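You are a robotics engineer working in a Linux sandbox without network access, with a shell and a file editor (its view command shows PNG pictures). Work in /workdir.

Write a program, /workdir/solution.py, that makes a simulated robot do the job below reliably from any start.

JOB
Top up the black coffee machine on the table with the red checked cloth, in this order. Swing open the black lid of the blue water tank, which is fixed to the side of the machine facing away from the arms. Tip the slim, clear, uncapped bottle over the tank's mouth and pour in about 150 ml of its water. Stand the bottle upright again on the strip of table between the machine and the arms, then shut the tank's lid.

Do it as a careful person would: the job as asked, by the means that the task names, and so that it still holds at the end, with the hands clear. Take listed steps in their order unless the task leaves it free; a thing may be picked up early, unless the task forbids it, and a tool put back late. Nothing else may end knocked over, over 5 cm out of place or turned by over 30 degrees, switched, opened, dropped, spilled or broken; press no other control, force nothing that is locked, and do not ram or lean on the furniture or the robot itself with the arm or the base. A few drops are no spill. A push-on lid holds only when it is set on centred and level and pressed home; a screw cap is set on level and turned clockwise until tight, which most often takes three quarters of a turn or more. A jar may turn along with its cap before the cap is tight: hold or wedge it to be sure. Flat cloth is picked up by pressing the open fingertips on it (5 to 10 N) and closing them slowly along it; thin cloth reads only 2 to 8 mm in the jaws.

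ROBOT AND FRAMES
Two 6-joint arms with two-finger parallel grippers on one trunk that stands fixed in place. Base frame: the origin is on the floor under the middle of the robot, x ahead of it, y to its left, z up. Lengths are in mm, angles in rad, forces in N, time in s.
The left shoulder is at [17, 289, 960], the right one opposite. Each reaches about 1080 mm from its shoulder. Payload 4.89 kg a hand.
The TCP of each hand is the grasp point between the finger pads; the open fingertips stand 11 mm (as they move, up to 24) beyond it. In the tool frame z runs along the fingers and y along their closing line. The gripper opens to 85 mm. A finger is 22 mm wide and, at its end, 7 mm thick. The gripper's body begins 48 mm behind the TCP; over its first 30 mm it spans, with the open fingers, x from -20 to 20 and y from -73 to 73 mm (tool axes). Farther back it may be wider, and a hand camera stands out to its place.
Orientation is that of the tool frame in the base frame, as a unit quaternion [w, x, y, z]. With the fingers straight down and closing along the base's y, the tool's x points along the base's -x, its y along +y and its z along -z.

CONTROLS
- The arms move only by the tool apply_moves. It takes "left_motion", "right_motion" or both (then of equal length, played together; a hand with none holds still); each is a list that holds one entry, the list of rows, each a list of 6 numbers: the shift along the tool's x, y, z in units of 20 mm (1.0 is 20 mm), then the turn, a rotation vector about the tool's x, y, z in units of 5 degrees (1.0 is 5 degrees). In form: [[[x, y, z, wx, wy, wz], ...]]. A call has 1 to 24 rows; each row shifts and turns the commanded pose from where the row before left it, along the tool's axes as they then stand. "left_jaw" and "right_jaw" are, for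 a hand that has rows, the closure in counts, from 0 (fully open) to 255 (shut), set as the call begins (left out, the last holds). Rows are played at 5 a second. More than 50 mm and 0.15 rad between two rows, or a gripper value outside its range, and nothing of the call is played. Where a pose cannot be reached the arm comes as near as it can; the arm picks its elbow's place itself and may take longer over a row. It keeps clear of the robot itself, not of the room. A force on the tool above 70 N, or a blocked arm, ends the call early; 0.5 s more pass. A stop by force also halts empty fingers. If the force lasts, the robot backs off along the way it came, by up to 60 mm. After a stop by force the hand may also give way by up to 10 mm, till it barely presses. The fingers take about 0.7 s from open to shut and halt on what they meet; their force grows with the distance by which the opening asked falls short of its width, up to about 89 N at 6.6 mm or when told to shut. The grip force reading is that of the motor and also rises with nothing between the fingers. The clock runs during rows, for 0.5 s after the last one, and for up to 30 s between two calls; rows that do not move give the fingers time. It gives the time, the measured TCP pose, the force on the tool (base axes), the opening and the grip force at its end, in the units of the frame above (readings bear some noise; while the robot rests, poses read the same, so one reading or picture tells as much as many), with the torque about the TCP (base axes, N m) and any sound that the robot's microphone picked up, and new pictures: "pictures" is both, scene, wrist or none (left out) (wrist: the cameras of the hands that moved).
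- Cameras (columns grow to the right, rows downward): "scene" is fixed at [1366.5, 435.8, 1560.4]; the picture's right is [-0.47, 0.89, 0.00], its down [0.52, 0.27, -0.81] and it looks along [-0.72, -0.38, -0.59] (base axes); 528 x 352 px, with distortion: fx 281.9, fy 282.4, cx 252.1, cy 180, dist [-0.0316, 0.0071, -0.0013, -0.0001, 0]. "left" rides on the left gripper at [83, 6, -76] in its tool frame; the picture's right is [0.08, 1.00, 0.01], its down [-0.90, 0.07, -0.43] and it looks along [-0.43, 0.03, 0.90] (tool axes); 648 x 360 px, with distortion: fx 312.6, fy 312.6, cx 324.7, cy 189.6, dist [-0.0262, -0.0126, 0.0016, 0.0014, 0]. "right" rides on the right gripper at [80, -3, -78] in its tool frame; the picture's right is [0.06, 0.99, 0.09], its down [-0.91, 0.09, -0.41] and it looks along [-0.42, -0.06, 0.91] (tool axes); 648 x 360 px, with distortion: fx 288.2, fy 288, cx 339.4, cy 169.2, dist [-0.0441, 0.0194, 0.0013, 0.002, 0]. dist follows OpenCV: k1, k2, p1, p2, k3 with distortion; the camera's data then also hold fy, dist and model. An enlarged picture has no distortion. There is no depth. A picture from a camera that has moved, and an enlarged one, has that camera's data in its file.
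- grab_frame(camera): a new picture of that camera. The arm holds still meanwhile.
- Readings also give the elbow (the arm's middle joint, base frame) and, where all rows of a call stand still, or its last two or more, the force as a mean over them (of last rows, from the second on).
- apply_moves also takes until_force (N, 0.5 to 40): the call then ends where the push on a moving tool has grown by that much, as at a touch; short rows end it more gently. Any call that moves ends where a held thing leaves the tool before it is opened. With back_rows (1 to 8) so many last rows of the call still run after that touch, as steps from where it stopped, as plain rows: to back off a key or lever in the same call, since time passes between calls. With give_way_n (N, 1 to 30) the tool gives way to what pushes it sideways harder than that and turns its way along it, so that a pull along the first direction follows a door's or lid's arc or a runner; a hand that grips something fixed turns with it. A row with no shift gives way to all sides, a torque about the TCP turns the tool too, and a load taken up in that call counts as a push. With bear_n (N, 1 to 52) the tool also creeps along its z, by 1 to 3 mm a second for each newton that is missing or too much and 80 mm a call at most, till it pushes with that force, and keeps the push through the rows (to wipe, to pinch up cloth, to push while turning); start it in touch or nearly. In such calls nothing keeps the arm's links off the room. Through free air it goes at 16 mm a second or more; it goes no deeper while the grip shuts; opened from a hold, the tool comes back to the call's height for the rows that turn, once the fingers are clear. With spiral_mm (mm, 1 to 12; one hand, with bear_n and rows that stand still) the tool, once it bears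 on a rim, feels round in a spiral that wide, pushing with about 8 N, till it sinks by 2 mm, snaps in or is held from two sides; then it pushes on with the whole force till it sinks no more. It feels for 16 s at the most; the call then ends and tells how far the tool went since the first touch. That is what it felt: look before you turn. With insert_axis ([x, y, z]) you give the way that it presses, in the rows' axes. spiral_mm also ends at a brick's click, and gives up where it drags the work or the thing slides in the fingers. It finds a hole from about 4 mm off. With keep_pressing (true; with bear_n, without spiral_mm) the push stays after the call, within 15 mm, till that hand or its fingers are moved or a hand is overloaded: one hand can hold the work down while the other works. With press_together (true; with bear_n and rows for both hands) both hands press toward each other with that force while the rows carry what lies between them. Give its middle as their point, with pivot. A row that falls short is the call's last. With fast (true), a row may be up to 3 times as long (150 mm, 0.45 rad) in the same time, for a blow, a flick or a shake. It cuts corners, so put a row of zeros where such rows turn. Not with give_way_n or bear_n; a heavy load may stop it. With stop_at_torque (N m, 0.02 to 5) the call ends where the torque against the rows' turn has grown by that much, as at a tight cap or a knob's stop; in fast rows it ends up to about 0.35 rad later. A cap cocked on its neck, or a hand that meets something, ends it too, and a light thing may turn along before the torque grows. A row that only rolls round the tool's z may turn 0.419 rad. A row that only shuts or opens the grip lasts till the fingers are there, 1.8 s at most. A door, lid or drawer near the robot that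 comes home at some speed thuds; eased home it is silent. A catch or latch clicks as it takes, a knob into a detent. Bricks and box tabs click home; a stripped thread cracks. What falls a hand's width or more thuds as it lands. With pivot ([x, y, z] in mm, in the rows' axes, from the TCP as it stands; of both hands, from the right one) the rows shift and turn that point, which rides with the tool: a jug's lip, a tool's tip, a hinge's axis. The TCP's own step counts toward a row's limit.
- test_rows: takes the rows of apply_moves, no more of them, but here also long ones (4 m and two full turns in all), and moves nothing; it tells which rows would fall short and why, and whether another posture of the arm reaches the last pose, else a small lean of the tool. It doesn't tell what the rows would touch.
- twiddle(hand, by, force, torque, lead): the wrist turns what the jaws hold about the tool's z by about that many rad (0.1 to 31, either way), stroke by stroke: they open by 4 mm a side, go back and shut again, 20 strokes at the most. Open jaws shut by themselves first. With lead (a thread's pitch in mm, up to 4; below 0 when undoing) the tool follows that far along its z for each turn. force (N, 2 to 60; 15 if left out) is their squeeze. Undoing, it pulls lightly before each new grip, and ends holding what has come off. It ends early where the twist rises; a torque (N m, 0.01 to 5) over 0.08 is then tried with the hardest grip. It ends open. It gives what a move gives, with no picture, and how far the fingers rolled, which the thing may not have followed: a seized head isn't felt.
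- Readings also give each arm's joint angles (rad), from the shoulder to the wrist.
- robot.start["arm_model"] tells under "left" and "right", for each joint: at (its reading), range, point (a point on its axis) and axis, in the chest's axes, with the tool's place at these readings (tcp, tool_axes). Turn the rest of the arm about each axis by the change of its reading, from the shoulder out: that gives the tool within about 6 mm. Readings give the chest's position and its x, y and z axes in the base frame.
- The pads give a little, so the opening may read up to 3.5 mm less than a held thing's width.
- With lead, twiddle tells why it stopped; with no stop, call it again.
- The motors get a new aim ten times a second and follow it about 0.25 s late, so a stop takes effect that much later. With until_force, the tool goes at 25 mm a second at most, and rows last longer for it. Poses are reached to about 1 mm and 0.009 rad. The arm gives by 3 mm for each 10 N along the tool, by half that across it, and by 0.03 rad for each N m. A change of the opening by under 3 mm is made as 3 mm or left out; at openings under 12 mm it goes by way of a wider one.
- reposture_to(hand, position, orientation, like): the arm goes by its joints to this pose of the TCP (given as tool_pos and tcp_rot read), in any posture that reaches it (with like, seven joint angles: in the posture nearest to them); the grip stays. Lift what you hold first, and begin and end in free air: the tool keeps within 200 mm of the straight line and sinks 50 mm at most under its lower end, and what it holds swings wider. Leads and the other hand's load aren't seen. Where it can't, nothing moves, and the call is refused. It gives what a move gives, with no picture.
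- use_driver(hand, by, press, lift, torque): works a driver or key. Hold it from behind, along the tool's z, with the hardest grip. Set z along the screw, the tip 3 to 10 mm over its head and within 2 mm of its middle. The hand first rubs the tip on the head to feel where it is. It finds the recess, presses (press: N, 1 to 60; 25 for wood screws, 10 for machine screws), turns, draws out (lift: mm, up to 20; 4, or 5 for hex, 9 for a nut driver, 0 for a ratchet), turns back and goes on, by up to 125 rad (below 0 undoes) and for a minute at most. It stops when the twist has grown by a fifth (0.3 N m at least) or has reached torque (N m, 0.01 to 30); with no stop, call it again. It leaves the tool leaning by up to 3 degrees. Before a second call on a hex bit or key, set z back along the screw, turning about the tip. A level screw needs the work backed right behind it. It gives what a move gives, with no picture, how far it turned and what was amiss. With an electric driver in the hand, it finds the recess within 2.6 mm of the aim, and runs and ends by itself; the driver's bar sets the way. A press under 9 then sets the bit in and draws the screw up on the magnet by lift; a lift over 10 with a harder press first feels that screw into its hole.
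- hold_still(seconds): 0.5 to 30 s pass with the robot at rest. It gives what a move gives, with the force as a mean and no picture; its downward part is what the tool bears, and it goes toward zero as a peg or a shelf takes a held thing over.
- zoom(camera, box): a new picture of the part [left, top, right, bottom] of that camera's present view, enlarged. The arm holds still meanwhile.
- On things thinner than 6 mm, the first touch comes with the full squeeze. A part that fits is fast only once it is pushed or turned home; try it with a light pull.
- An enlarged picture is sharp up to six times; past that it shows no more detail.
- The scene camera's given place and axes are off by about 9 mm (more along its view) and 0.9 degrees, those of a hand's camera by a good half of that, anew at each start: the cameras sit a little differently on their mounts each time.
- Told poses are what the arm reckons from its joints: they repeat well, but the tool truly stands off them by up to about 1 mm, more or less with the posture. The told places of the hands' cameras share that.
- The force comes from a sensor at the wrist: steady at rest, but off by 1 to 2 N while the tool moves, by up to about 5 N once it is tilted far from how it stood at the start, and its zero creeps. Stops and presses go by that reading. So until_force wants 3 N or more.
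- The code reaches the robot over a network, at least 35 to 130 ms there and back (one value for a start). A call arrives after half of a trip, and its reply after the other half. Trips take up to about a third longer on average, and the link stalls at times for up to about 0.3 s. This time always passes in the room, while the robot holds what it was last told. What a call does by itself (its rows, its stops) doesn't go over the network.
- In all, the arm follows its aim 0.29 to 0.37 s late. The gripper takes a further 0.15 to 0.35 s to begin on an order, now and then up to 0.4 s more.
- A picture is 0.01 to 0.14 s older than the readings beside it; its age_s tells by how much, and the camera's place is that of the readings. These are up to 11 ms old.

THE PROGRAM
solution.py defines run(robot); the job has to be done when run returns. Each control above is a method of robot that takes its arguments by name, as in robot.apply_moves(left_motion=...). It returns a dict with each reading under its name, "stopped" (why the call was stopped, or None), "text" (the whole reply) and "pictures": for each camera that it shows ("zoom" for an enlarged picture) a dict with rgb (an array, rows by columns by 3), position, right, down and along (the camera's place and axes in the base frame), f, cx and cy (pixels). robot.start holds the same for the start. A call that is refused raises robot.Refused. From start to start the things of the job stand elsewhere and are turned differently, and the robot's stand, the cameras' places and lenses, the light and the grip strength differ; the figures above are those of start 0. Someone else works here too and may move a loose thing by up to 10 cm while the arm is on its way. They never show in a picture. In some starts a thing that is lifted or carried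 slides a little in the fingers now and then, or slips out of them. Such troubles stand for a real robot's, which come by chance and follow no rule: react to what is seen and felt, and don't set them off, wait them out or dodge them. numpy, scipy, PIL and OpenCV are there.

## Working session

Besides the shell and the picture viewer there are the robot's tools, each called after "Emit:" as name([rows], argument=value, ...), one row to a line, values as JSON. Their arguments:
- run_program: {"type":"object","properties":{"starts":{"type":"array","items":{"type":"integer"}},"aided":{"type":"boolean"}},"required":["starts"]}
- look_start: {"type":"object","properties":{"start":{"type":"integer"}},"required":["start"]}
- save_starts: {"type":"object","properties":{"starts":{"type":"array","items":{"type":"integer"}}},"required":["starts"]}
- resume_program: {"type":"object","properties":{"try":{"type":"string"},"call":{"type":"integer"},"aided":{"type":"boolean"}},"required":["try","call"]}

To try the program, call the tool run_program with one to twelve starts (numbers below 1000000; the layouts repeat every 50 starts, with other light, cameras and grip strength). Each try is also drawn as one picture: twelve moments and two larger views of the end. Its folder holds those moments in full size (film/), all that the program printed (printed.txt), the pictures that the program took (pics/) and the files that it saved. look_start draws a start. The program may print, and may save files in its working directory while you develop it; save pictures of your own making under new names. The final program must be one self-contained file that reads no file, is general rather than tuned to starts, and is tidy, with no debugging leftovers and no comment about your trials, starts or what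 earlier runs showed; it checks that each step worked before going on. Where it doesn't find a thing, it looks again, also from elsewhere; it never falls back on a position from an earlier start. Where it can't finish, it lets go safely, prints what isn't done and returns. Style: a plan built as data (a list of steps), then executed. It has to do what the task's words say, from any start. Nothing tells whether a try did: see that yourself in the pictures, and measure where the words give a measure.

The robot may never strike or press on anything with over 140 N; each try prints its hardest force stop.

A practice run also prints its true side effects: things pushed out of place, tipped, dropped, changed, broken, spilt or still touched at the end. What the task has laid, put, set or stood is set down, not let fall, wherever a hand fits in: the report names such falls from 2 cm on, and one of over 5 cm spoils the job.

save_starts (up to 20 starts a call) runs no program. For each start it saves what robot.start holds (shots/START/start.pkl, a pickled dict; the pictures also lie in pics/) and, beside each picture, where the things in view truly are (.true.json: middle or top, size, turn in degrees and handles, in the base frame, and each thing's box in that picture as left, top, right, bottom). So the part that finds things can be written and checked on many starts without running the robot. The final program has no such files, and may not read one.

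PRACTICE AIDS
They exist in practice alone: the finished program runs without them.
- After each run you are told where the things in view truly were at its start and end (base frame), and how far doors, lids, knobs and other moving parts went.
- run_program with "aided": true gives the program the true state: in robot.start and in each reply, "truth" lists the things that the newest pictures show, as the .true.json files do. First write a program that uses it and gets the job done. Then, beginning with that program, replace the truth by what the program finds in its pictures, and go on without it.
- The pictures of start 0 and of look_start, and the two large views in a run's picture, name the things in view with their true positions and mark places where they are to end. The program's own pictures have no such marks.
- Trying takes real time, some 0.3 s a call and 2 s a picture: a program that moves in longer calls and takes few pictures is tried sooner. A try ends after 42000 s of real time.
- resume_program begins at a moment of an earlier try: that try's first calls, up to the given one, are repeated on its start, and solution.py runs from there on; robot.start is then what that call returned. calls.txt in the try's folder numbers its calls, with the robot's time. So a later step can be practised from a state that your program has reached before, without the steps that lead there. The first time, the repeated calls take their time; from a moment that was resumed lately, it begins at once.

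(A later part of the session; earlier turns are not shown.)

```bash
cd /workdir && cat src/p8_job.py
```

```text
# ---------------------------------------------------------------- the job

GRIP_WIDTH, HIGHEST_GRIP = 68.0, 124.0
LATCH_FORCE = 60.0
BOTTLE_SEEN, BOTTLE_CONFIRMED = 0.26, 0.16
GLANCES = grid([0], [0], [0], [0.3, -0.1], [0], [-0.6, 0.6])


class Job:
    """The steps of the job, and what they have found out."""

    def __init__(self, robot):
        self.hands = Hands(robot)
        self.mounts = {camera: np.zeros(6) for camera in ("scene", *SIDES)}
        self.eyes = {hand: np.linalg.inv(self.hands.pose(hand)) @ self.look(hand).told for hand in SIDES}
        self.room = Room(machine=shift(5000, 0, 0))
        self.leg = self.grip = None
        self.measure, self.gauged_from = Measure(), []

    # ------------------------------------------------------------ getting about and looking

    def room_for(self, hand, later=()):
        """The room with the other arm in it, as it stands and at the joint angles that it takes later."""
        joints = np.vstack([self.hands.joints(OTHER[hand]), *later])
        return replace(self.room, other_arm=np.concatenate(arm_balls(OTHER[hand], joints, hand_balls(OPEN)), -2))

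    def go(self, hand, joints):
        here = solve_arm(hand, self.hands.pose(hand))
        if np.abs(joints - here).max() < 0.02:
            return
        if self.grip is not None and hand == self.leg.hand:
            way = self.room_for(hand).route(hand, here, joints, laden_balls(self.grip, (0, SAG)), self.grip)
            self.hands.swing(hand, way, pace=0.6)
        else:
            balls = hand_balls(min(self.hands.width(hand), OPEN))
            self.hands.swing(hand, self.room_for(hand).route(hand, here, joints, balls))

    def look(self, camera, at=None):
        """A new view; enlarged on the bottle's size if the subject that the camera faces is given."""
        if at is None:
            return View(camera, self.hands.look(camera), self.mounts)
        away = (self.room.machine @ at.middle - self.hands.pose(camera) @ self.eyes[camera])[:3, 3]
        return View(camera, self.hands.look_closer(camera, 270 / np.linalg.norm(away)), self.mounts)

    def face(self, hand, subject, before=(), near=None, later=()):
        """Bring a hand's camera to where it sees the subject."""
        near = self.hands.joints(hand) if near is None else near
        self.go(hand, choose_view(self.room_for(hand, later), hand, self.eyes[hand], subject, near, before))

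    def rest(self, hand):
        self.go(hand, choose_rest(self.room, hand))

    def stand_back(self):
        for hand in SIDES:
            self.rest(hand)

    # ------------------------------------------------------------ the table and the machine

    def look_around(self):
        """Find the machine roughly; returns the views that it took."""
        views = [self.look(camera) for camera in self.mounts]
        machine = spot_machine(views)
        for glance, hand in itertools.product(GLANCES, SIDES):
            if machine is None:
                joints = self.hands.joints(hand)
                self.go(hand, joints + glance)
                views.append(self.look(hand))
                self.go(hand, joints)
                machine = spot_machine(views)
        if machine is None:
            raise Failed("the checked cloth is not in view")
        self.room.machine, _ = fit_machine(views, machine, ROUGH_DOUBT)
        return views

    def survey(self):
        """Find the machine, the bottle and the bare parts of the table; learn how the cameras sit."""
        self.mounts.update({camera: np.zeros(6) for camera in self.mounts})
        first, views = self.look_around(), []
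        points = floor_plan(MAP_MIDDLE, 270, 77).reshape(-1, 3)
        table = Subject(MAP_MIDDLE, points[in_sight(points + Z, points)], (5 * DEG, 55 * DEG), (480, 750))
        for hand in SIDES:
            self.rest(OTHER[hand])
            for _ in range(4):
                self.face(hand, table, [view for view in first + views if view.camera == hand])
                views.append(self.look(hand))
            self.room.machine, miss = fit_machine(first + views, self.room.machine)
        again = spot_machine(first + views)
        if miss > 2.5 or again is None or np.linalg.norm(step_between(again, self.room.machine)[:2]) > 2 * ROUGH_DOUBT:
            raise Failed("the views disagree on the machine's place")
        merits, spot = spot_bottle(self.room, views, MAP_MIDDLE[:2, 3], 250)
        if (merits > BOTTLE_SEEN).sum() < 2:
            raise Failed("the bottle is not in view")
        self.room.bottle, self.room.clutter = spot, map_clutter(first + views, self.room.machine, spot)

    # ------------------------------------------------------------ the lid

    def reach_lid(self, side, angle):
        """Set shut fingertips just below (side -1) or above (1) where the handle is at this angle."""
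        stroke = max((choose_stroke(self.room, hand, side) for hand in SIDES), key=lambda stroke: stroke.merit)
        if stroke.merit <= 0:
            raise Failed("no hand has room at the lid")
        self.rest(OTHER[stroke.hand])
        self.hands.set_jaw(stroke.hand, SHUT)
        touch = stroke.poses(self.room.machine, angle)[0]
        self.go(stroke.hand, solve_arm(stroke.hand, touch @ BACK_OFF))
        if self.hands.glide(stroke.hand, [touch], mm=5, until_force=6):
            self.hands.glide(stroke.hand, [touch @ BACK_OFF], mm=8)
            raise Failed("something is in the way at the lid")
        self.room.lid_angles = tuple(np.linspace(0, LID_OPEN, 5))
        return stroke

    def sweep(self, stroke, start, end, step, **options):
        """Push along the lid's arc; returns whether that was stopped, and the angle reached."""
        angles = np.linspace(start, end, int(np.ceil(abs(end - start) / step)) + 1)[1:]
        stopped = self.hands.glide(stroke.hand, stroke.poses(self.room.machine, angles), mm=10, **options)
        angles = np.arange(-15, 95, 0.25) * DEG
        away = (stroke.poses(self.room.machine, angles) - self.hands.pose(stroke.hand))[:, :3, 3]
        return stopped, angles[np.linalg.norm(away, axis=1).argmin()]

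    def work_latch(self, stroke, angles):
        """Push on bit by bit till the latch clicks or the push gets too hard; returns that and the angle reached."""
        rest = self.hands.force(stroke.hand)
        for start, end in zip(angles, angles[1:]):
            stopped, angle = self.sweep(stroke, start, end, 0.75 * DEG)
            heard = self.hands.reading["text"]
            push = np.linalg.norm(self.hands.force(stroke.hand) - rest)
            if "click" in heard + self.hands.reading["text"] and stroke.side > 0:
                return "clicked", angle
            if stopped or push > LATCH_FORCE:
                return "stuck", angle
        return "free", angle

    def leave_lid(self, stroke, angle):
        touch = stroke.poses(self.room.machine, angle + stroke.side * 4 * DEG)[0]
        self.hands.glide(stroke.hand, [touch, touch @ BACK_OFF], mm=8)

    def open_lid(self):
        """Lift the lid by its handle till it is felt to stand at its stop."""
        stroke = self.reach_lid(-1, -LID_LEAD)
        latch, angle = self.work_latch(stroke, np.linspace(-LID_LEAD, 12 * DEG, 11))
        stopped = latch == "stuck"
        for end, step, force in (70 * DEG, 2 * DEG, 15), (LID_OPEN + 8 * DEG, 0.75 * DEG, 6):
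            if not stopped:
                stopped, angle = self.sweep(stroke, angle, end, step, until_force=force)
        self.leave_lid(stroke, angle)
        if not stopped or abs(angle - LID_OPEN) > 6 * DEG:
            raise Failed("the lid did not come to its stop")
        self.room.lid_angles = (LID_OPEN,)
        self.rest(stroke.hand)
        self.hands.set_jaw(stroke.hand, OPEN)

    def shut_lid(self):
        """Swing the lid down by its handle and press till its latch clicks."""
        stroke = self.reach_lid(1, LID_OPEN + LID_LEAD)
        stopped, angle = self.sweep(stroke, LID_OPEN + LID_LEAD, 6 * DEG, 2 * DEG, until_force=15)
        latch = "clicked" if "click" in self.hands.reading["text"] else "stuck" if stopped else "free"
        if latch == "free":
            latch, angle = self.work_latch(stroke, np.arange(6, -17, -1) * DEG)
        self.leave_lid(stroke, max(angle, 0))
        if latch != "clicked":
            raise Failed("the lid did not click shut")
        self.room.lid_angles = (0.0,)

    # ------------------------------------------------------------ the bottle

    def stance(self, grip, spot):
        """The tool's pose with the bottle standing at this spot."""
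        room = replace(self.room_for(self.leg.hand), bottle=None)
        merits, spins, _ = choose_stances(room, self.leg.hand, grip, spot[None], 3 * DEG)
        if merits[0] <= 0:
            raise Failed(f"the {self.leg.hand} hand has no room at the bottle's place")
        return room.standing(spot) @ turn(2, spins[0]) @ grip

    def find_bottle(self, hand, near=None):
        """Look toward the bottle from one side after another till two views agree on where it stands."""
        self.rest(OTHER[hand])
        views = []
        for reach in 130, 130, 130, 130, 350, 350:
            pose, distances = shift(*self.room.bottle, TABLE_Z), (180 + reach, 360 + reach)
            self.face(hand, bottle_subject(pose, (45 * DEG, 80 * DEG), distances), views[-2:], near)
            views.append(self.look(hand))
            merits, spot = spot_bottle(self.room, views[-2:], self.room.bottle, reach)
            if merits[-1] > BOTTLE_SEEN:
                self.room.bottle = spot
                if len(views) > 1 and merits[0] > BOTTLE_SEEN:
                    for view in views[-2:]:
                        self.measure.preview(water_match(view, self.room.standing(spot)))
                    return
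        raise Failed("the bottle is not seen standing on the table")

    def sees_bottle(self, hand):
        """Whether the bottle stands where the hand expects it; its place is put right across the line of sight."""
        view = self.look(hand)
        merits, spot = spot_bottle(self.room, [view], self.room.bottle, 130)
        elsewhere = np.linalg.norm(spot - self.room.bottle) > 15
        if elsewhere and merits[0] > BOTTLE_SEEN:
            self.room.bottle = spot
        if elsewhere or merits[0] < BOTTLE_CONFIRMED:
            return False
        across = (np.linalg.inv(self.room.machine) @ self.hands.pose(hand))[:2, 1]
        self.room.bottle = self.room.bottle + 0.7 * across * (across @ (spot - self.room.bottle))
        self.measure.preview(water_match(view, self.room.standing(self.room.bottle)))
        return True

    def holds_bottle(self):
        return GRIP_WIDTH + 3.5 < self.hands.width(self.leg.hand) < OPEN - 3

    def let_go(self, stance):
        """Open the hand that works on the bottle and draw it straight back."""
        hand = self.leg.hand
        self.hands.set_jaw(hand, OPEN)
        if self.hands.width(hand) < OPEN - 3:
            raise Failed(f"the {hand} hand did not open")
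        self.grip = None
        if self.hands.glide(hand, [stance @ STAND_OFF], mm=8):
            raise Failed(f"the {hand} hand cannot draw back from the bottle")

    def pick_up(self):
        """Close in on the bottle with an eye on it, grip it and lift it."""
        hands, hand, grip = self.hands, self.leg.hand, self.leg.grip
        planned = self.room.bottle
        self.rest(OTHER[hand])
        self.find_bottle(hand, solve_arm(hand, self.stance(grip, planned)))
        if np.linalg.norm(self.room.bottle - planned) > 15:
            raise Failed("the bottle has been moved")
        pose = self.stance(grip, self.room.bottle)
        self.go(hand, solve_arm(hand, pose @ STAND_OFF))
        for back in 50, 0:
            if not self.sees_bottle(hand):
                self.let_go(pose)
                raise Failed("the bottle has been moved")
            pose[:3, 3] = carry(self.room.standing(self.room.bottle), grip[:3, 3])
            if hands.glide(hand, pose @ shift(0, 0, [-back - 40, -back]), mm=5, until_force=8):
                self.let_go(pose)
                raise Failed("something is in the way at the bottle")
        hands.set_jaw(hand, GRIP_WIDTH)
        if self.holds_bottle():
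            hands.glide(hand, [LIFT @ pose], mm=5)
        if not self.holds_bottle():
            self.let_go(pose)
            raise Failed("the bottle did not stay in the hand")
        self.grip, self.room.bottle = grip, None

    def lower(self, spot):
        """Lower the bottle onto a spot; returns whether it met the table about where it should."""
        hands, hand = self.hands, self.leg.hand
        pose = self.stance(self.grip, spot)
        self.go(hand, solve_arm(hand, LIFT @ pose))
        stopped = hands.glide(hand, [LIFT @ pose, shift(0, 0, -SAG) @ pose], mm=2, until_force=6)
        height = hands.pose(hand)[2, 3] - pose[2, 3]
        if not self.holds_bottle() or "force" in (stopped or "") and height < SAG:
            return True
        hands.glide(hand, [LIFT @ pose], mm=5)
        self.grip = shift(0, 0, min(height, 0.7 * SAG)) @ self.grip
        return False

    def put_down(self):
        """Stand the bottle on the table, trying another spot where something is in the way, and let go."""
        hand = self.leg.hand
        self.rest(OTHER[hand])
        room = self.room_for(hand)
        for _ in range(3):
            spot = choose_spot(room, hand, self.grip, self.leg.spot)
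            if self.lower(spot):
                break
            room.block(spot)
        else:
            raise Failed("the bottle did not meet the table at the expected height")
        self.room.bottle = spot
        self.let_go(self.hands.aim[hand])
        if not self.sees_bottle(hand):
            self.find_bottle(hand)

    def take_bottle(self):
        """Get the bottle into the hand that is to pour."""
        if self.grip is not None:
            self.put_down()
        for self.leg in choose_legs(self.room, with_pour=True):
            self.pick_up()
            if self.leg.tipping is not None:
                return
            self.put_down()

    def stand_bottle(self):
        """Leave the bottle standing on the strip."""
        if self.grip is not None:
            self.put_down()
        else:
            self.find_bottle(self.leg.hand)
        if not on_strip(self.room.bottle):
            for self.leg in choose_legs(self.room, with_pour=False):
                self.pick_up()
                self.put_down()
        if not on_strip(self.room.bottle):
            raise Failed("the bottle stands beside the strip")

    # ------------------------------------------------------------ the water

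    def tip(self, tilts):
        """Lead the bottle over the tank through these tilts, one row for each where they lie close."""
        poses = self.room.machine @ tipped(self.leg.tipping, tilts) @ self.grip
        stopped = self.hands.glide(self.leg.hand, poses)
        if stopped or not self.holds_bottle():
            raise Failed(f"the bottle could not be tipped: {stopped or 'it has left the hand'}")

    def tip_to(self, end):
        start = np.arccos(self.hands.aim[self.leg.hand][2, :3] @ self.grip[2, :3])
        self.tip(np.linspace(start, end, int(abs(end - start) / (3 * DEG)) + 2))

    def present(self):
        """Hold the bottle aslant over the tank and turn the other hand's camera on it; returns what that faces."""
        hand = self.leg.hand
        merit, tipping = choose_tipping(self.room, hand, self.grip, self.hands.joints(hand), [self.leg.tipping])
        if merit <= 0 or self.grip[2, 3] > HIGHEST_GRIP:
            self.put_down()
            raise Failed("the bottle sits badly in the hand")
        self.leg.tipping = tipping
        joints = solve_arm(hand, self.room.machine @ tipped(tipping, TILTS) @ self.grip)
        self.rest(OTHER[hand])
        self.go(hand, joints[0])
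        subject = bottle_subject(tipped(tipping, GAUGE_TILTS.mean())[0], (62 * DEG, 105 * DEG), (340, 720), 0.7)
        self.face(OTHER[hand], subject, self.gauged_from, later=joints)
        return subject

    def gauge(self, subject):
        """See with both hands' cameras, at several tilts, how the bottle sits and how much water it holds."""
        hand, sightings = self.leg.hand, []
        for tilt in GAUGE_TILTS:
            self.tip_to(tilt)
            sightings += [(view, self.hands.pose(hand)) for view in (self.look(hand), self.look(OTHER[hand], subject))]
        self.gauged_from = [sightings[-1][0]]
        merit, grip, poses = see_grip(self.room, hand, sightings, self.grip)
        if merit < BOTTLE_CONFIRMED:
            raise Failed("the bottle does not show in the hand")
        self.grip = grip
        matches = [water_match(view, pose, place_balls(tool, hand_balls(HELD_WIDTH)))
                   for (view, tool), pose in zip(sightings, poses)]
        self.measure.read(*np.reshape(matches, (len(GAUGE_TILTS), 2, -1)).mean(0))

    def splash(self):
        """Tip the bottle for a moment, if it has room for that as it now sits."""
        path = self.room.machine @ tipped(self.leg.tipping[None], TILTS) @ self.grip
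        _, _, gap = self.room_for(self.leg.hand).rate(self.leg.hand, path, laden_balls(self.grip))
        if gap <= 0 or self.grip[2, 3] > HIGHEST_GRIP:
            raise Failed("the bottle has slid in the hand")
        course = self.measure.next_splash()
        self.tip_to(course[0])
        self.tip(course[1:])

    def pour(self):
        """Pour splash by splash, gauging the water in between, till the amount is in the tank."""
        if self.grip is None or self.leg.tipping is None:
            self.take_bottle()
        subject = self.present()
        try:
            for _ in range(8):
                self.gauge(subject)
                if self.measure.poured > AMOUNT - NEAR_ENOUGH:
                    print(f"Poured {self.measure.poured:.0f} ml.")
                    return
                self.splash()
            raise Failed(f"only {self.measure.poured:.0f} ml have run out")
        finally:
            if self.holds_bottle():
                self.tip_to(CARRY_TILT)

    # ------------------------------------------------------------ after a mishap

    def recover(self):
        """Take stock after a failed attempt: a bottle that has left the hand is sought below it."""
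        if self.grip is not None and not self.holds_bottle():
            bottle = np.linalg.inv(self.room.machine) @ self.hands.pose(self.leg.hand) @ np.linalg.inv(self.grip)
            self.grip, self.room.bottle = None, bottle[:2, 3]
            self.hands.set_jaw(self.leg.hand, OPEN)

    def give_up(self):
        if self.grip is not None:
            self.put_down()
        self.stand_back()


# ---------------------------------------------------------------- the plan

@dataclass
class Step:
    """One step of the job; unless it is vital, the steps after it are done even if it fails."""
    name: str
    action: object
    attempts: int = 3
    vital: bool = True


PLAN = [
    Step("find the machine and the bottle", Job.survey),
    Step("open the tank's lid", Job.open_lid),
    Step("pick up the bottle", Job.take_bottle, attempts=6),
    Step(f"pour {AMOUNT:.0f} ml into the tank", Job.pour, attempts=10, vital=False),
    Step("stand the bottle on the strip", Job.stand_bottle, attempts=5),
    Step("shut the tank's lid", Job.shut_lid),
    Step("move the hands clear", Job.stand_back),
]
GIVE_UP = Step("let go and move the hands clear", Job.give_up)


def carry_out(step, job, robot):
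    """Try a step till it works or its attempts are used up; returns whether it worked."""
    for _ in range(step.attempts):
        try:
            job.recover()
            step.action(job)
            return True
        except (Failed, robot.Refused) as trouble:
            print(f"Could not {step.name}: {trouble}.")
    return False


def run(robot):
    job, undone = Job(robot), []
    for k, step in enumerate(PLAN):
        if not carry_out(step, job, robot):
            undone.append(step)
            if step.vital:
                undone += PLAN[k + 1:-1]
                if not carry_out(GIVE_UP, job, robot):
                    undone.append(GIVE_UP)
                break
    print("Not done: " + "; ".join(step.name for step in undone) + "." if undone else "The job is done.")
```

View /workdir/runs/028_start501/film.png

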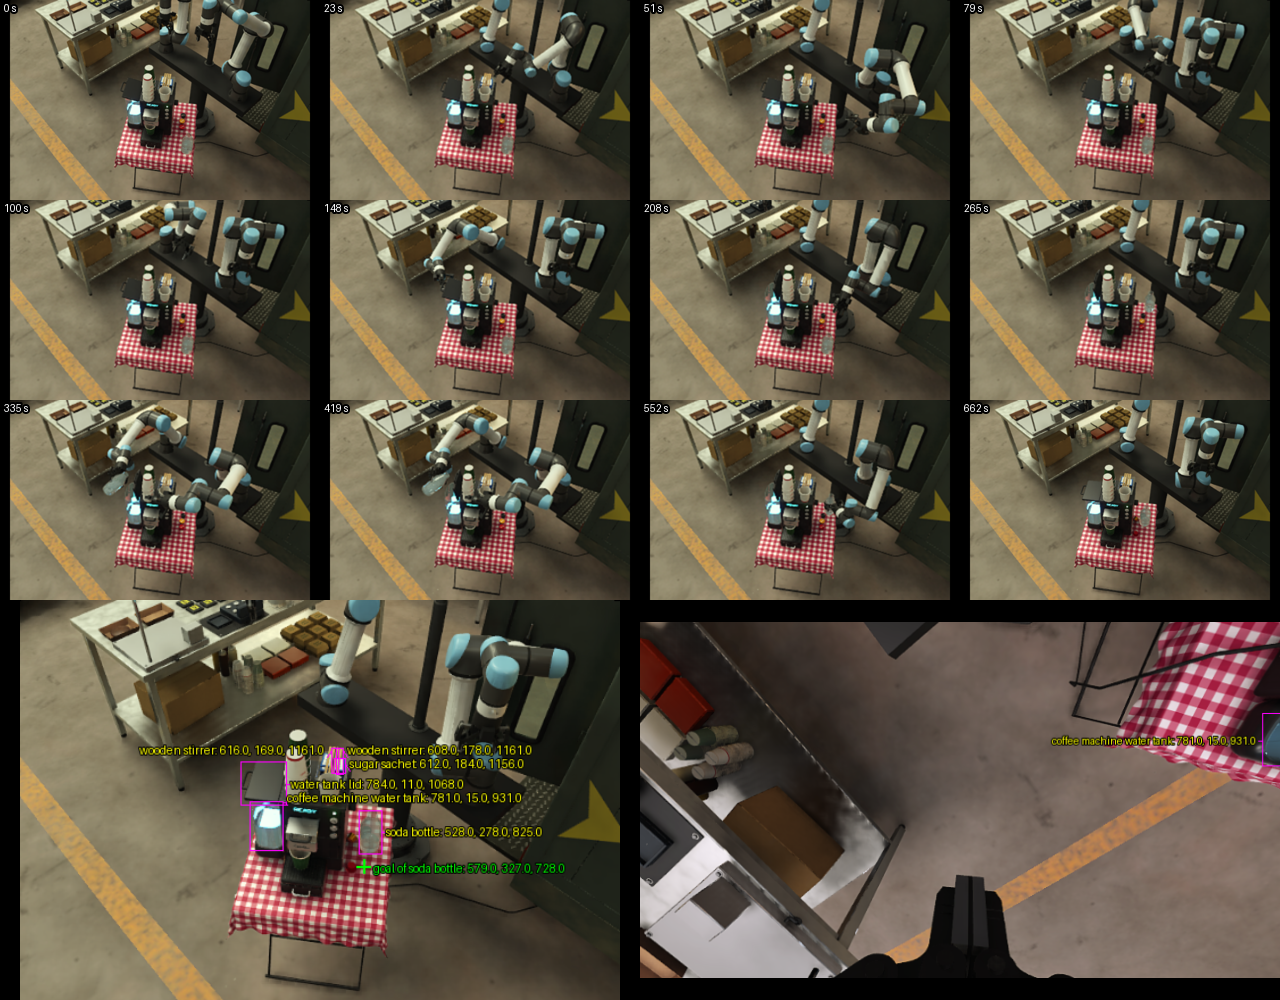

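```bash
cd /workdir && wc -l runs/028_start501/calls.txt && awk 'NR>=150' runs/028_start501/calls.txt | cut -c1-170 | head -220; ls runs/028_start501/pics | grep png | tr '\n' ' '
```

```text
446 runs/028_start501/calls.txt
150 244.3 s apply_moves
151 244.3 s test_rows
152 248.6 s apply_moves
153 248.7 s test_rows
154 253.0 s apply_moves
155 253.0 s test_rows
156 254.8 s apply_moves
157 256.4 s apply_moves
158 256.5 s test_rows
159 259.4 s apply_moves
160 260.4 s hold_still
161 260.5 s grab_frame
162 260.9 s test_rows
163 265.2 s apply_moves
164 265.5 s test_rows
165 269.4 s apply_moves
166 269.4 s test_rows
167 273.5 s apply_moves
168 274.6 s hold_still
169 274.6 s grab_frame
170 275.1 s test_rows
171 278.8 s apply_moves
172 278.9 s test_rows
173 282.6 s apply_moves
174 283.6 s hold_still
175 283.7 s grab_frame
176 284.6 s test_rows
177 288.6 s apply_moves
178 288.7 s test_rows
179 290.5 s apply_moves
180 291.6 s hold_still
181 291.6 s grab_frame
182 292.0 s test_rows
183 294.9 s apply_moves
184 296.0 s hold_still
185 296.0 s grab_frame
186 296.4 s test_rows
187 299.3 s apply_moves
188 301.2 s apply_moves
189 301.2 s test_rows
190 305.1 s apply_moves
191 308.0 s test_rows
192 310.1 s apply_moves
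193 310.2 s test_rows
194 313.9 s apply_moves
195 313.9 s test_rows
196 317.6 s apply_moves
197 317.7 s test_rows
198 322.2 s apply_moves
199 322.2 s test_rows
200 326.9 s apply_moves
201 327.1 s test_rows
202 331.0 s apply_moves
203 331.1 s test_rows
204 335.0 s apply_moves
205 335.0 s test_rows
206 336.1 s apply_moves
207 337.2 s hold_still
208 337.2 s grab_frame
209 338.3 s hold_still
210 338.4 s zoom
211 338.4 s test_rows
212 339.9 s apply_moves
213 341.0 s hold_still
214 341.0 s grab_frame
215 342.1 s hold_still
216 342.2 s zoom
217 342.2 s test_rows
218 343.7 s apply_moves
219 344.8 s hold_still
220 344.8 s grab_frame
221 345.9 s hold_still
222 346.0 s zoom
223 351.0 s test_rows
224 353.5 s apply_moves
225 353.5 s test_rows
226 358.8 s apply_moves
227 358.9 s test_rows
228 362.0 s apply_moves
229 363.0 s hold_still
230 363.1 s grab_frame
231 364.1 s hold_still
232 364.2 s zoom
233 364.3 s test_rows
234 365.8 s apply_moves
235 366.8 s hold_still
236 366.9 s grab_frame
237 368.0 s hold_still
238 368.0 s zoom
239 368.1 s test_rows
240 369.6 s apply_moves
241 370.7 s hold_still
242 370.7 s grab_frame
243 371.8 s hold_still
244 371.9 s zoom
245 377.5 s test_rows
246 380.0 s apply_moves
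247 380.1 s test_rows
248 385.4 s apply_moves
249 385.4 s test_rows
250 388.7 s apply_moves
251 389.8 s hold_still
252 389.8 s grab_frame
253 390.9 s hold_still
254 391.0 s zoom
255 391.0 s test_rows
256 392.5 s apply_moves
257 393.6 s hold_still
258 393.6 s grab_frame
259 394.7 s hold_still
260 394.8 s zoom
261 394.8 s test_rows
262 396.3 s apply_moves
263 397.4 s hold_still
264 397.4 s grab_frame
265 398.5 s hold_still
266 398.6 s zoom
267 403.4 s test_rows
268 405.9 s apply_moves
269 406.0 s test_rows
270 409.5 s apply_moves
271 409.5 s test_rows
272 413.0 s apply_moves
273 414.1 s hold_still
274 414.1 s grab_frame
275 415.2 s hold_still
276 415.3 s zoom
277 415.4 s test_rows
278 416.8 s apply_moves
279 417.9 s hold_still
280 417.9 s grab_frame
281 419.0 s hold_still
282 419.1 s zoom
283 419.2 s test_rows
284 420.7 s apply_moves
285 421.7 s hold_still
286 421.8 s grab_frame
287 422.9 s hold_still
288 422.9 s zoom
289 428.4 s test_rows
290 430.3 s apply_moves
291 430.4 s test_rows
292 434.3 s apply_moves
293 434.4 s test_rows
294 438.3 s apply_moves
295 441.0 s test_rows
296 444.8 s apply_moves
297 444.9 s test_rows
298 449.4 s apply_moves
299 449.4 s test_rows
300 452.5 s apply_moves
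301 452.6 s test_rows
302 456.9 s apply_moves
303 456.9 s test_rows
304 461.2 s apply_moves
305 461.3 s test_rows
306 463.3 s apply_moves
307 465.0 s apply_moves
308 465.1 s test_rows
309 468.0 s apply_moves
310 469.0 s hold_still
311 469.1 s grab_frame
312 474.9 s test_rows
313 477.4 s apply_moves
314 477.4 s test_rows
315 480.9 s apply_moves
316 480.9 s test_rows
317 484.4 s apply_moves
318 484.7 s test_rows
319 488.4 s apply_moves
320 489.5 s hold_still
321 489.6 s grab_frame
322 490.1 s test_rows
323 493.4 s apply_moves
324 494.4 s hold_still
325 494.5 s grab_frame
326 495.2 s test_rows
327 498.2 s apply_moves
328 499.2 s hold_still
329 499.3 s grab_frame
330 499.7 s test_rows
331 502.4 s apply_moves
332 503.4 s hold_still
333 503.5 s grab_frame
334 503.9 s test_rows
335 507.0 s apply_moves
336 508.9 s apply_moves
337 508.9 s test_rows
338 512.8 s apply_moves
339 513.8 s test_rows
340 516.5 s apply_moves
341 516.6 s test_rows
342 519.5 s apply_moves
343 519.5 s test_rows
344 522.9 s apply_moves
345 523.0 s test_rows
346 524.7 s apply_moves
347 525.1 s test_rows
348 527.2 s apply_moves
349 527.2 s test_rows
350 531.5 s apply_moves
351 531.6 s test_rows
352 533.4 s apply_moves
353 533.5 s test_rows
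354 535.7 s apply_moves
355 536.6 s test_rows
356 539.1 s apply_moves
357 539.2 s test_rows
358 542.2 s apply_moves
359 542.3 s test_rows
360 546.6 s apply_moves
361 546.6 s test_rows
362 550.2 s apply_moves
363 551.7 s apply_moves
364 551.8 s test_rows
365 554.7 s apply_moves
366 555.7 s hold_still
367 555.8 s grab_frame
368 556.4 s test_rows
369 558.3 s apply_moves
000_left.png 000_right.png 000_scene.png 002_left.png 004_right.png 006_scene.png 008_left.png 010_right.png 018_left.png 030_left.png 039_left.png 047_left.png 059_right.png 064_right.png 071_right.png 080_right.png 147_left.png 152_left.png 158_left.png 163_left.png 189_left.png 198_right.png 205_right.png 211_right.png 215_right.png 241_right.png 243_zoom.png 247_right.png 249_zoom.png 253_right.png 255_zoom.png 264_right.png 266_zoom.png 270_right.png 272_zoom.png 276_right.png 278_zoom.png 287_right.png 289_zoom.png 293_right.png 295_zoom.png 299_right.png 302_zoom.png 310_right.png 312_zoom.png 316_right.png 319_zoom.png 323_right.png 325_zoom.png 350_right.png 360_left.png 365_left.png 369_left.png 373_left.png 409_left.png 413_left.png 417_left.png 421_left.png 425_left.png 430_left.png 434_left.png 448_left.png 452_left.png 
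```

```bash
cd /workdir && cat src/p5_choose.py
```

```text
# ---------------------------------------------------------------- choosing how to do each step

def best_of(rate, ranges, count=4000, rounds=7, brood=200, hints=(), first_spread=0.1):
    """A random search that narrows in on the choice of the highest merit; returns both."""
    low, high = np.array(ranges, float).T
    choices = np.vstack([RNG.uniform(low, high, (count, len(low))), *hints])
    merit = np.concatenate([rate(part) for part in np.array_split(choices, count // 2000 + 1)])
    for spread in first_spread * 0.7 ** np.arange(rounds):
        best = np.argsort(-merit)[:brood // 10]
        parents, one, other = choices[RNG.choice(best, (3, brood))]
        noise = spread * (high - low) * RNG.normal(size=parents.shape)
        fresh = np.clip(parents + noise + (one - other) * RNG.uniform(-0.7, 0.7, (brood, 1)).clip(0), low, high)
        choices, merit = np.vstack([choices[best], fresh]), np.r_[merit[best], rate(fresh)]
    return merit.max(), choices[merit.argmax()]


def blend(*shares):
    """One merit from several margins, each given as a share of what would be ample; below 0 if one is lacking."""
    shares = np.clip(np.broadcast_arrays(*shares), -3, 1)
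    least = shares.min(0)
    return np.where(least > 0, least * (0.7 + 0.3 * shares.mean(0)), np.minimum(shares, 0).sum(0))


FINGERTIPS = np.vstack([grid(np.linspace(-11, 11, 7), [-7.5, 0, 7.5], np.linspace(-12, 24, 13)),
                        grid([-7, 0, 7], [-12.5, 12.5], np.linspace(-12, 12, 9))])
LID_LEAD = 3 * DEG
BACK_OFF = shift(0, 0, -40.0)


def lid_half_thickness(points):
    """Half the thickness of the lid's plate or handle above points of the lid frame."""
    x, y = points[..., 0], points[..., 1]
    dx, dy = np.abs(x - HANDLE_MIDDLE[0]) - HANDLE_HALF + 8, y - HANDLE_MIDDLE[1] + 8
    off_bar = np.hypot(np.maximum(dx, 0), np.maximum(dy, 0)) + np.minimum(np.maximum(dx, dy), 0) - 8
    half = np.where((np.abs(off_bar) < HANDLE_RADIUS) & (y > 0),
                    np.sqrt(np.abs(HANDLE_RADIUS ** 2 - off_bar ** 2)), -np.inf)
    x0, x1, y0, y1, z0, z1 = LID_BOXES[0]
    return np.where((x > x0) & (x < x1) & (y > y0) & (y < y1), (z1 - z0) / 2, half)


def lid_touches(styles, side, angles):
    """Poses in the lid frame at which shut fingertips touch the handle from below (side -1) or above (1).

    A style is: the place along the handle, the fingers' bearing in the lid's plane, their dip
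    through that plane with the lid shut and with it open, and their roll.
    """
    along, bearing, dip_shut, dip_open, roll = styles.T[..., None]
    dip = dip_shut + (dip_open - dip_shut) * np.clip(angles / LID_OPEN, 0, 1)
    poses = (shift(*HANDLE_MIDDLE) @ shift(along, 2.5, 0) @ turn(2, -bearing) @ turn(0, np.pi / 2 + dip)
             @ turn(2, roll) @ shift(0, 0, -6.0))
    points = carry(poses, FINGERTIPS)
    poses[..., 2, 3] += side * (lid_half_thickness(points) - side * (points[..., 2] - HANDLE_MIDDLE[2])).max(-1)
    return poses


@dataclass
class Stroke:
    """A way to push the lid along its arc."""
    merit: float
    style: np.ndarray
    hand: str
    side: int

    def poses(self, machine, angles):
        angles = np.atleast_1d(angles)
        return machine @ turn(0, angles) @ lid_touches(self.style[None], self.side, angles)[0]


def choose_stroke(room, hand, side):
    """The roomiest way to lift the lid by its handle (side -1) or to press it shut (side 1)."""
    room = replace(room, lid_angles=())
    angles = np.linspace(-LID_LEAD * (side < 0), LID_OPEN + LID_LEAD * (side > 0), 7)
    body = hand_balls(SHUT, pads=False)
    tips = np.pad(FINGERTIPS[FINGERTIPS[:, 2] > 23], ((0, 0), (0, 1)))

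    def rate(styles):
        touches = lid_touches(styles, side, angles)
        paths = room.machine @ turn(0, angles) @ touches
        paths = np.concatenate([paths[:, :1] @ BACK_OFF, paths, paths[:, -1:] @ BACK_OFF], 1)
        _, slack, gap = room.rate(hand, paths, body)
        lid_gap = box_gap(place_balls(touches, body), LID_BOXES).min(-1)
        tip_gap = box_gap(place_balls(turn(0, angles) @ touches, tips), MACHINE_BOXES + [TANK_BOX]).min(-1)
        askew = 0.5 * styles[:, 2] ** 2 + 0.3 * styles[:, 3] ** 2 + 0.1 * np.sin(2 * styles[:, 4]) ** 2
        return blend(slack / 0.2, gap / 18, lid_gap / 9, tip_gap / 7) * (1 - askew)

    ranges = [(-34, 34), (-100 * DEG, 100 * DEG), (-10 * DEG, 35 * DEG), (-45 * DEG, 35 * DEG), (-2.4, 3.9)]
    return Stroke(*best_of(rate, ranges), hand, side)


STAND_OFF = shift(0, 0, -85.0)
LIFT = shift(0, 0, 80.0)
SAG = 25.0
HELD_WIDTH = 2 * BOTTLE_RADIUS
TILTS = np.array([CARRY_TILT, 62 * DEG, 78 * DEG, 90 * DEG, MOST_TILT])


def bottle_gap(balls):
    """Least gap between a bottle and balls of its frame."""
    out, up = np.hypot(balls[..., 0], balls[..., 1])[..., None], balls[..., 2, None]
    heights = np.linspace(0, BOTTLE_HEIGHT, 40)
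    apart = np.hypot(np.maximum(out - np.interp(heights, *BOTTLE_SHAPE.T), 0), up - heights)
    return (apart.min(-1) - balls[..., 3]).min(-1)


def side_grips():
    """Tool poses in the bottle frame that hold its body from the side and touch it with the pads alone."""
    height, pitch, roll = grid([75, 90, 105], np.array([5, 13, 19, 25]) * DEG, [0, np.pi]).T
    grips = shift(0, 0, height) @ turn(1, np.pi / 2 + pitch) @ turn(2, roll)
    return grips[bottle_gap(place_balls(grips, hand_balls(HELD_WIDTH, pads=False))) > 2.5]


def laden_balls(grip, sags=(0,)):
    """Balls that cover a hand and the bottle in it, slid down by each of the sags."""
    return np.vstack([hand_balls(HELD_WIDTH), *place_balls(np.linalg.inv(shift(0, 0, sags) @ grip), BOTTLE_BALLS)])


def tipped(styles, tilts):
    """Poses in the machine frame of a bottle tipped over the tank, with its lip just above the mouth.

    A style is: the bearing toward which it pours, the lip's place along the tank, the bottle's
    spin about its own axis, and extra height.
    """
    bearing, along, spin, extra = styles.T[..., None]
    rise = 18 + extra + BOTTLE_HEIGHT * np.maximum(np.cos(tilts), 0) + (BOTTLE_RADIUS - NECK_RADIUS) * np.sin(tilts)
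    return (shift(*MOUTH) @ shift(along, 0, rise) @ turn(2, bearing) @ shift(-18, 0, 0) @ turn(1, tilts)
            @ shift(-NECK_RADIUS, 0, -BOTTLE_HEIGHT) @ turn(2, spin))


def choose_tipping(room, hand, grip, near, hints=()):
    """The roomiest style of pouring with this grip, not far from the joint angles near."""
    def rate(styles):
        joints, slack, gap = room.rate(hand, room.machine @ tipped(styles, TILTS) @ grip, laden_balls(grip))
        way = np.linalg.norm(np.nan_to_num(joints[:, 0] - near) * JOINT_WEIGHTS, axis=1)
        return blend(slack / 0.3, gap / 14) * (1 - 0.06 * way - styles[:, 3] / 200 - np.abs(styles[:, 1]) / 300)

    return best_of(rate, [(-200 * DEG, 20 * DEG), (-22, 22), (-130 * DEG, 130 * DEG), (0, 25)], 500, 4, 60, hints)


def choose_stances(room, hand, grip, spots, step):
    """For each spot, the roomiest side from which to take or leave the bottle.

    Returns the merits, the bottle's spins and the joint angles with the bottle lifted.
    """
    spins = np.arange(0, 2 * np.pi, step)
    poses = (room.standing(spots.T)[:, None] @ turn(2, spins) @ grip).reshape(-1, 4, 4)
    joints, slack, gap = room.rate(hand, np.stack([poses @ STAND_OFF, poses, LIFT @ poses], 1), hand_balls(OPEN))
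    merit = blend(slack / 0.25, gap / 25).reshape(len(spots), -1)
    best = np.argmax(merit + 0.1 * ndimage.gaussian_filter1d(merit.clip(0), 0.3 / step, mode="wrap"), 1)
    rows = np.arange(len(spots))
    return merit[rows, best], spins[best], joints[rows * len(spins) + best, -1]


def on_strip(spots):
    """Whether a bottle at these spots stands wholly on the strip."""
    middle, half = np.add(STRIP[0::2], STRIP[1::2]) / 2, np.subtract(STRIP[1::2], STRIP[0::2]) / 2
    return np.all(np.abs(spots - middle) <= half - BOTTLE_RADIUS, axis=-1)


def free_spots(room):
    """Spots of the table with room for the bottle, those along the strip's middle among them."""
    spots = grid(np.arange(-195, 216, 25), np.mean(STRIP[2:]) + np.r_[-22, 0:401:40])
    return spots[room.elbow_room(spots) > BOTTLE_RADIUS + 3]


def choose_spot(room, hand, grip, wanted):
    """The free spot nearest to the wanted one at which this grip has room to leave the bottle."""
    spots = free_spots(room)
    spots = spots[choose_stances(room, hand, grip, spots, 3 * DEG)[0] > 0]
    if not len(spots):
        raise Failed(f"the {hand} hand has no room to leave the bottle")
    return spots[np.argmin(np.linalg.norm(spots - wanted, axis=1) + 500 * (on_strip(wanted) & ~on_strip(spots)))]


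@dataclass
class Leg:
    """One hand's turn with the bottle: it takes it, pours if tipping is given, and leaves it at the spot."""
    hand: str
    grip: np.ndarray
    spot: np.ndarray
    tipping: np.ndarray = None


def choose_legs(room, with_pour):
    """The roomiest way of the bottle onto the strip, by way of the tank if asked.

    Where no one hand reaches everything, the hands pass the bottle on by standing it on the table.
    """
    spots = np.vstack([room.bottle, free_spots(room)])
    room = replace(room, bottle=None)
    holds = list(itertools.product(SIDES, side_grips()))
    merits, _, joints = map(np.array, zip(*(choose_stances(room, *hold, spots, 9 * DEG) for hold in holds)))

    def cost(merit):
        return 1 / np.maximum(merit, 1e-6)

    reach = cost(merits) + [[grip[2, 3] / 150] for _, grip in holds]
    crowding = cost(np.minimum((room.elbow_room(spots) - BOTTLE_RADIUS) / 25, 1))
    way = np.linalg.norm(np.nan_to_num(joints[:, :, None] - joints[:, None]) * JOINT_WEIGHTS, axis=-1)
    moving = reach[:, :, None] + reach[:, None] + crowding + 0.1 * way
    pouring, tippings = np.full_like(moving, 1e7), {}
    for k in range(len(holds) * with_pour):
        merit, tippings[k] = choose_tipping(room, *holds[k], joints[k, 0])
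        pouring[k] = moving[k] + 2 * cost(merit)
    count = len(spots)
    graph = np.block([[moving.min(0), pouring.min(0)], [np.zeros((count, count)), moving.min(0)]])
    total, before = dijkstra(graph, indices=0 if with_pour else count, return_predecessors=True)
    node = count + np.argmin(total[count:] + 1e6 * ~on_strip(spots))
    if total[node] > 1e3 or not on_strip(spots[node - count]):
        raise Failed("the hands have no room to handle the bottle")
    legs = []
    while before[node] >= 0:
        pours, a, b = before[node] < count <= node, before[node] % count, node % count
        k = (pouring if pours else moving)[:, a, b].argmin()
        legs.insert(0, Leg(*holds[k], spots[b], tippings[k] if pours else None))
        node = before[node]
    return legs


def choose_rest(room, hand):
    """Joint angles at which an arm waits, swung aside as far as it has room."""
    joints = grid(np.linspace(-0.7, -0.3, 5), [-0.25, -0.1], [1.3], [1.0], [1.57], [0])
    return joints[np.argmax(np.minimum(room.gap(hand, joints, hand_balls(OPEN)), 2 * CLEARANCE))]


@dataclass
class Subject:
    """Something to look at: its middle's pose and its points in the machine frame, and where to see it from.

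    head_on is what a view along its x axis is worth, against one from the side.
    """
    middle: np.ndarray
    points: np.ndarray
    slants: tuple
    distances: tuple
    head_on: float = 1.0


def bottle_subject(pose, *wishes):
    points = carry(pose, grid([-25, 25], [-25, 25], [10, 50, 100, 180]))
    return Subject(pose @ shift(0, 0, BOTTLE_HEIGHT / 2), points, *wishes)


def choose_view(room, hand, eye, subject, near, before):
    """Joint angles, not far from near, at which a hand's camera has the subject in clear view.

    eye is the camera's pose in the tool frame; the view is to differ from the views before.
    """
    ample = np.clip(room.gap(hand, choose_rest(room, hand), hand_balls(OPEN)), CLEARANCE, 2 * CLEARANCE)

    def cameras(choices):
        bearing, slant, distance, roll = choices.T
        return (subject.middle @ turn(2, bearing) @ turn(1, np.pi - slant) @ turn(2, roll + bearing)
                @ shift(0, 0, -distance) @ turn(0, -ABOVE_MIDDLE))

    def rate(choices):
        poses = cameras(choices)
        joints, slack, gap = room.rate(hand, (room.machine @ poses @ np.linalg.inv(eye))[:, None], hand_balls(OPEN))
        eyes = poses[:, None, :3, 3]
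        against_tank = hidden(subject.points, 3 * subject.points - 2 * eyes, [TANK_BOX])
        clear = 1 - np.maximum(room.hides(eyes, subject.points), 0.15 * against_tank).mean(1)
        way = np.linalg.norm(np.nan_to_num(joints[:, 0] - near) * JOINT_WEIGHTS, axis=1)
        steps = [step_between(view.pose, room.machine @ poses) for view in before]
        novelty = [np.hypot(step[:, 3], step[:, 4]) / (28 * DEG) for step in steps]
        novelty += [np.abs(step[:, 5]) / (50 * DEG) for step in steps]
        aside = np.interp(np.abs(np.sin(choices[:, 0])), [0, 0.55], [subject.head_on, 1])
        upward = np.clip(poses[:, 2, 2], 0, 0.5)
        worth = (0.02 + clear ** 2) * aside * (1 - 1.5 * upward)
        return blend(slack / 0.25, gap / ample, *novelty) * worth * (1 - 0.06 * way)

    merit, choice = best_of(rate, [(-np.pi, np.pi), subject.slants, subject.distances, (-np.pi, np.pi)], 1900, 3, 100)
    if merit <= 0:
        raise Failed(f"the {hand} hand has no place to look from")
    return solve_arm(hand, room.machine @ cameras(choice) @ np.linalg.inv(eye))
```

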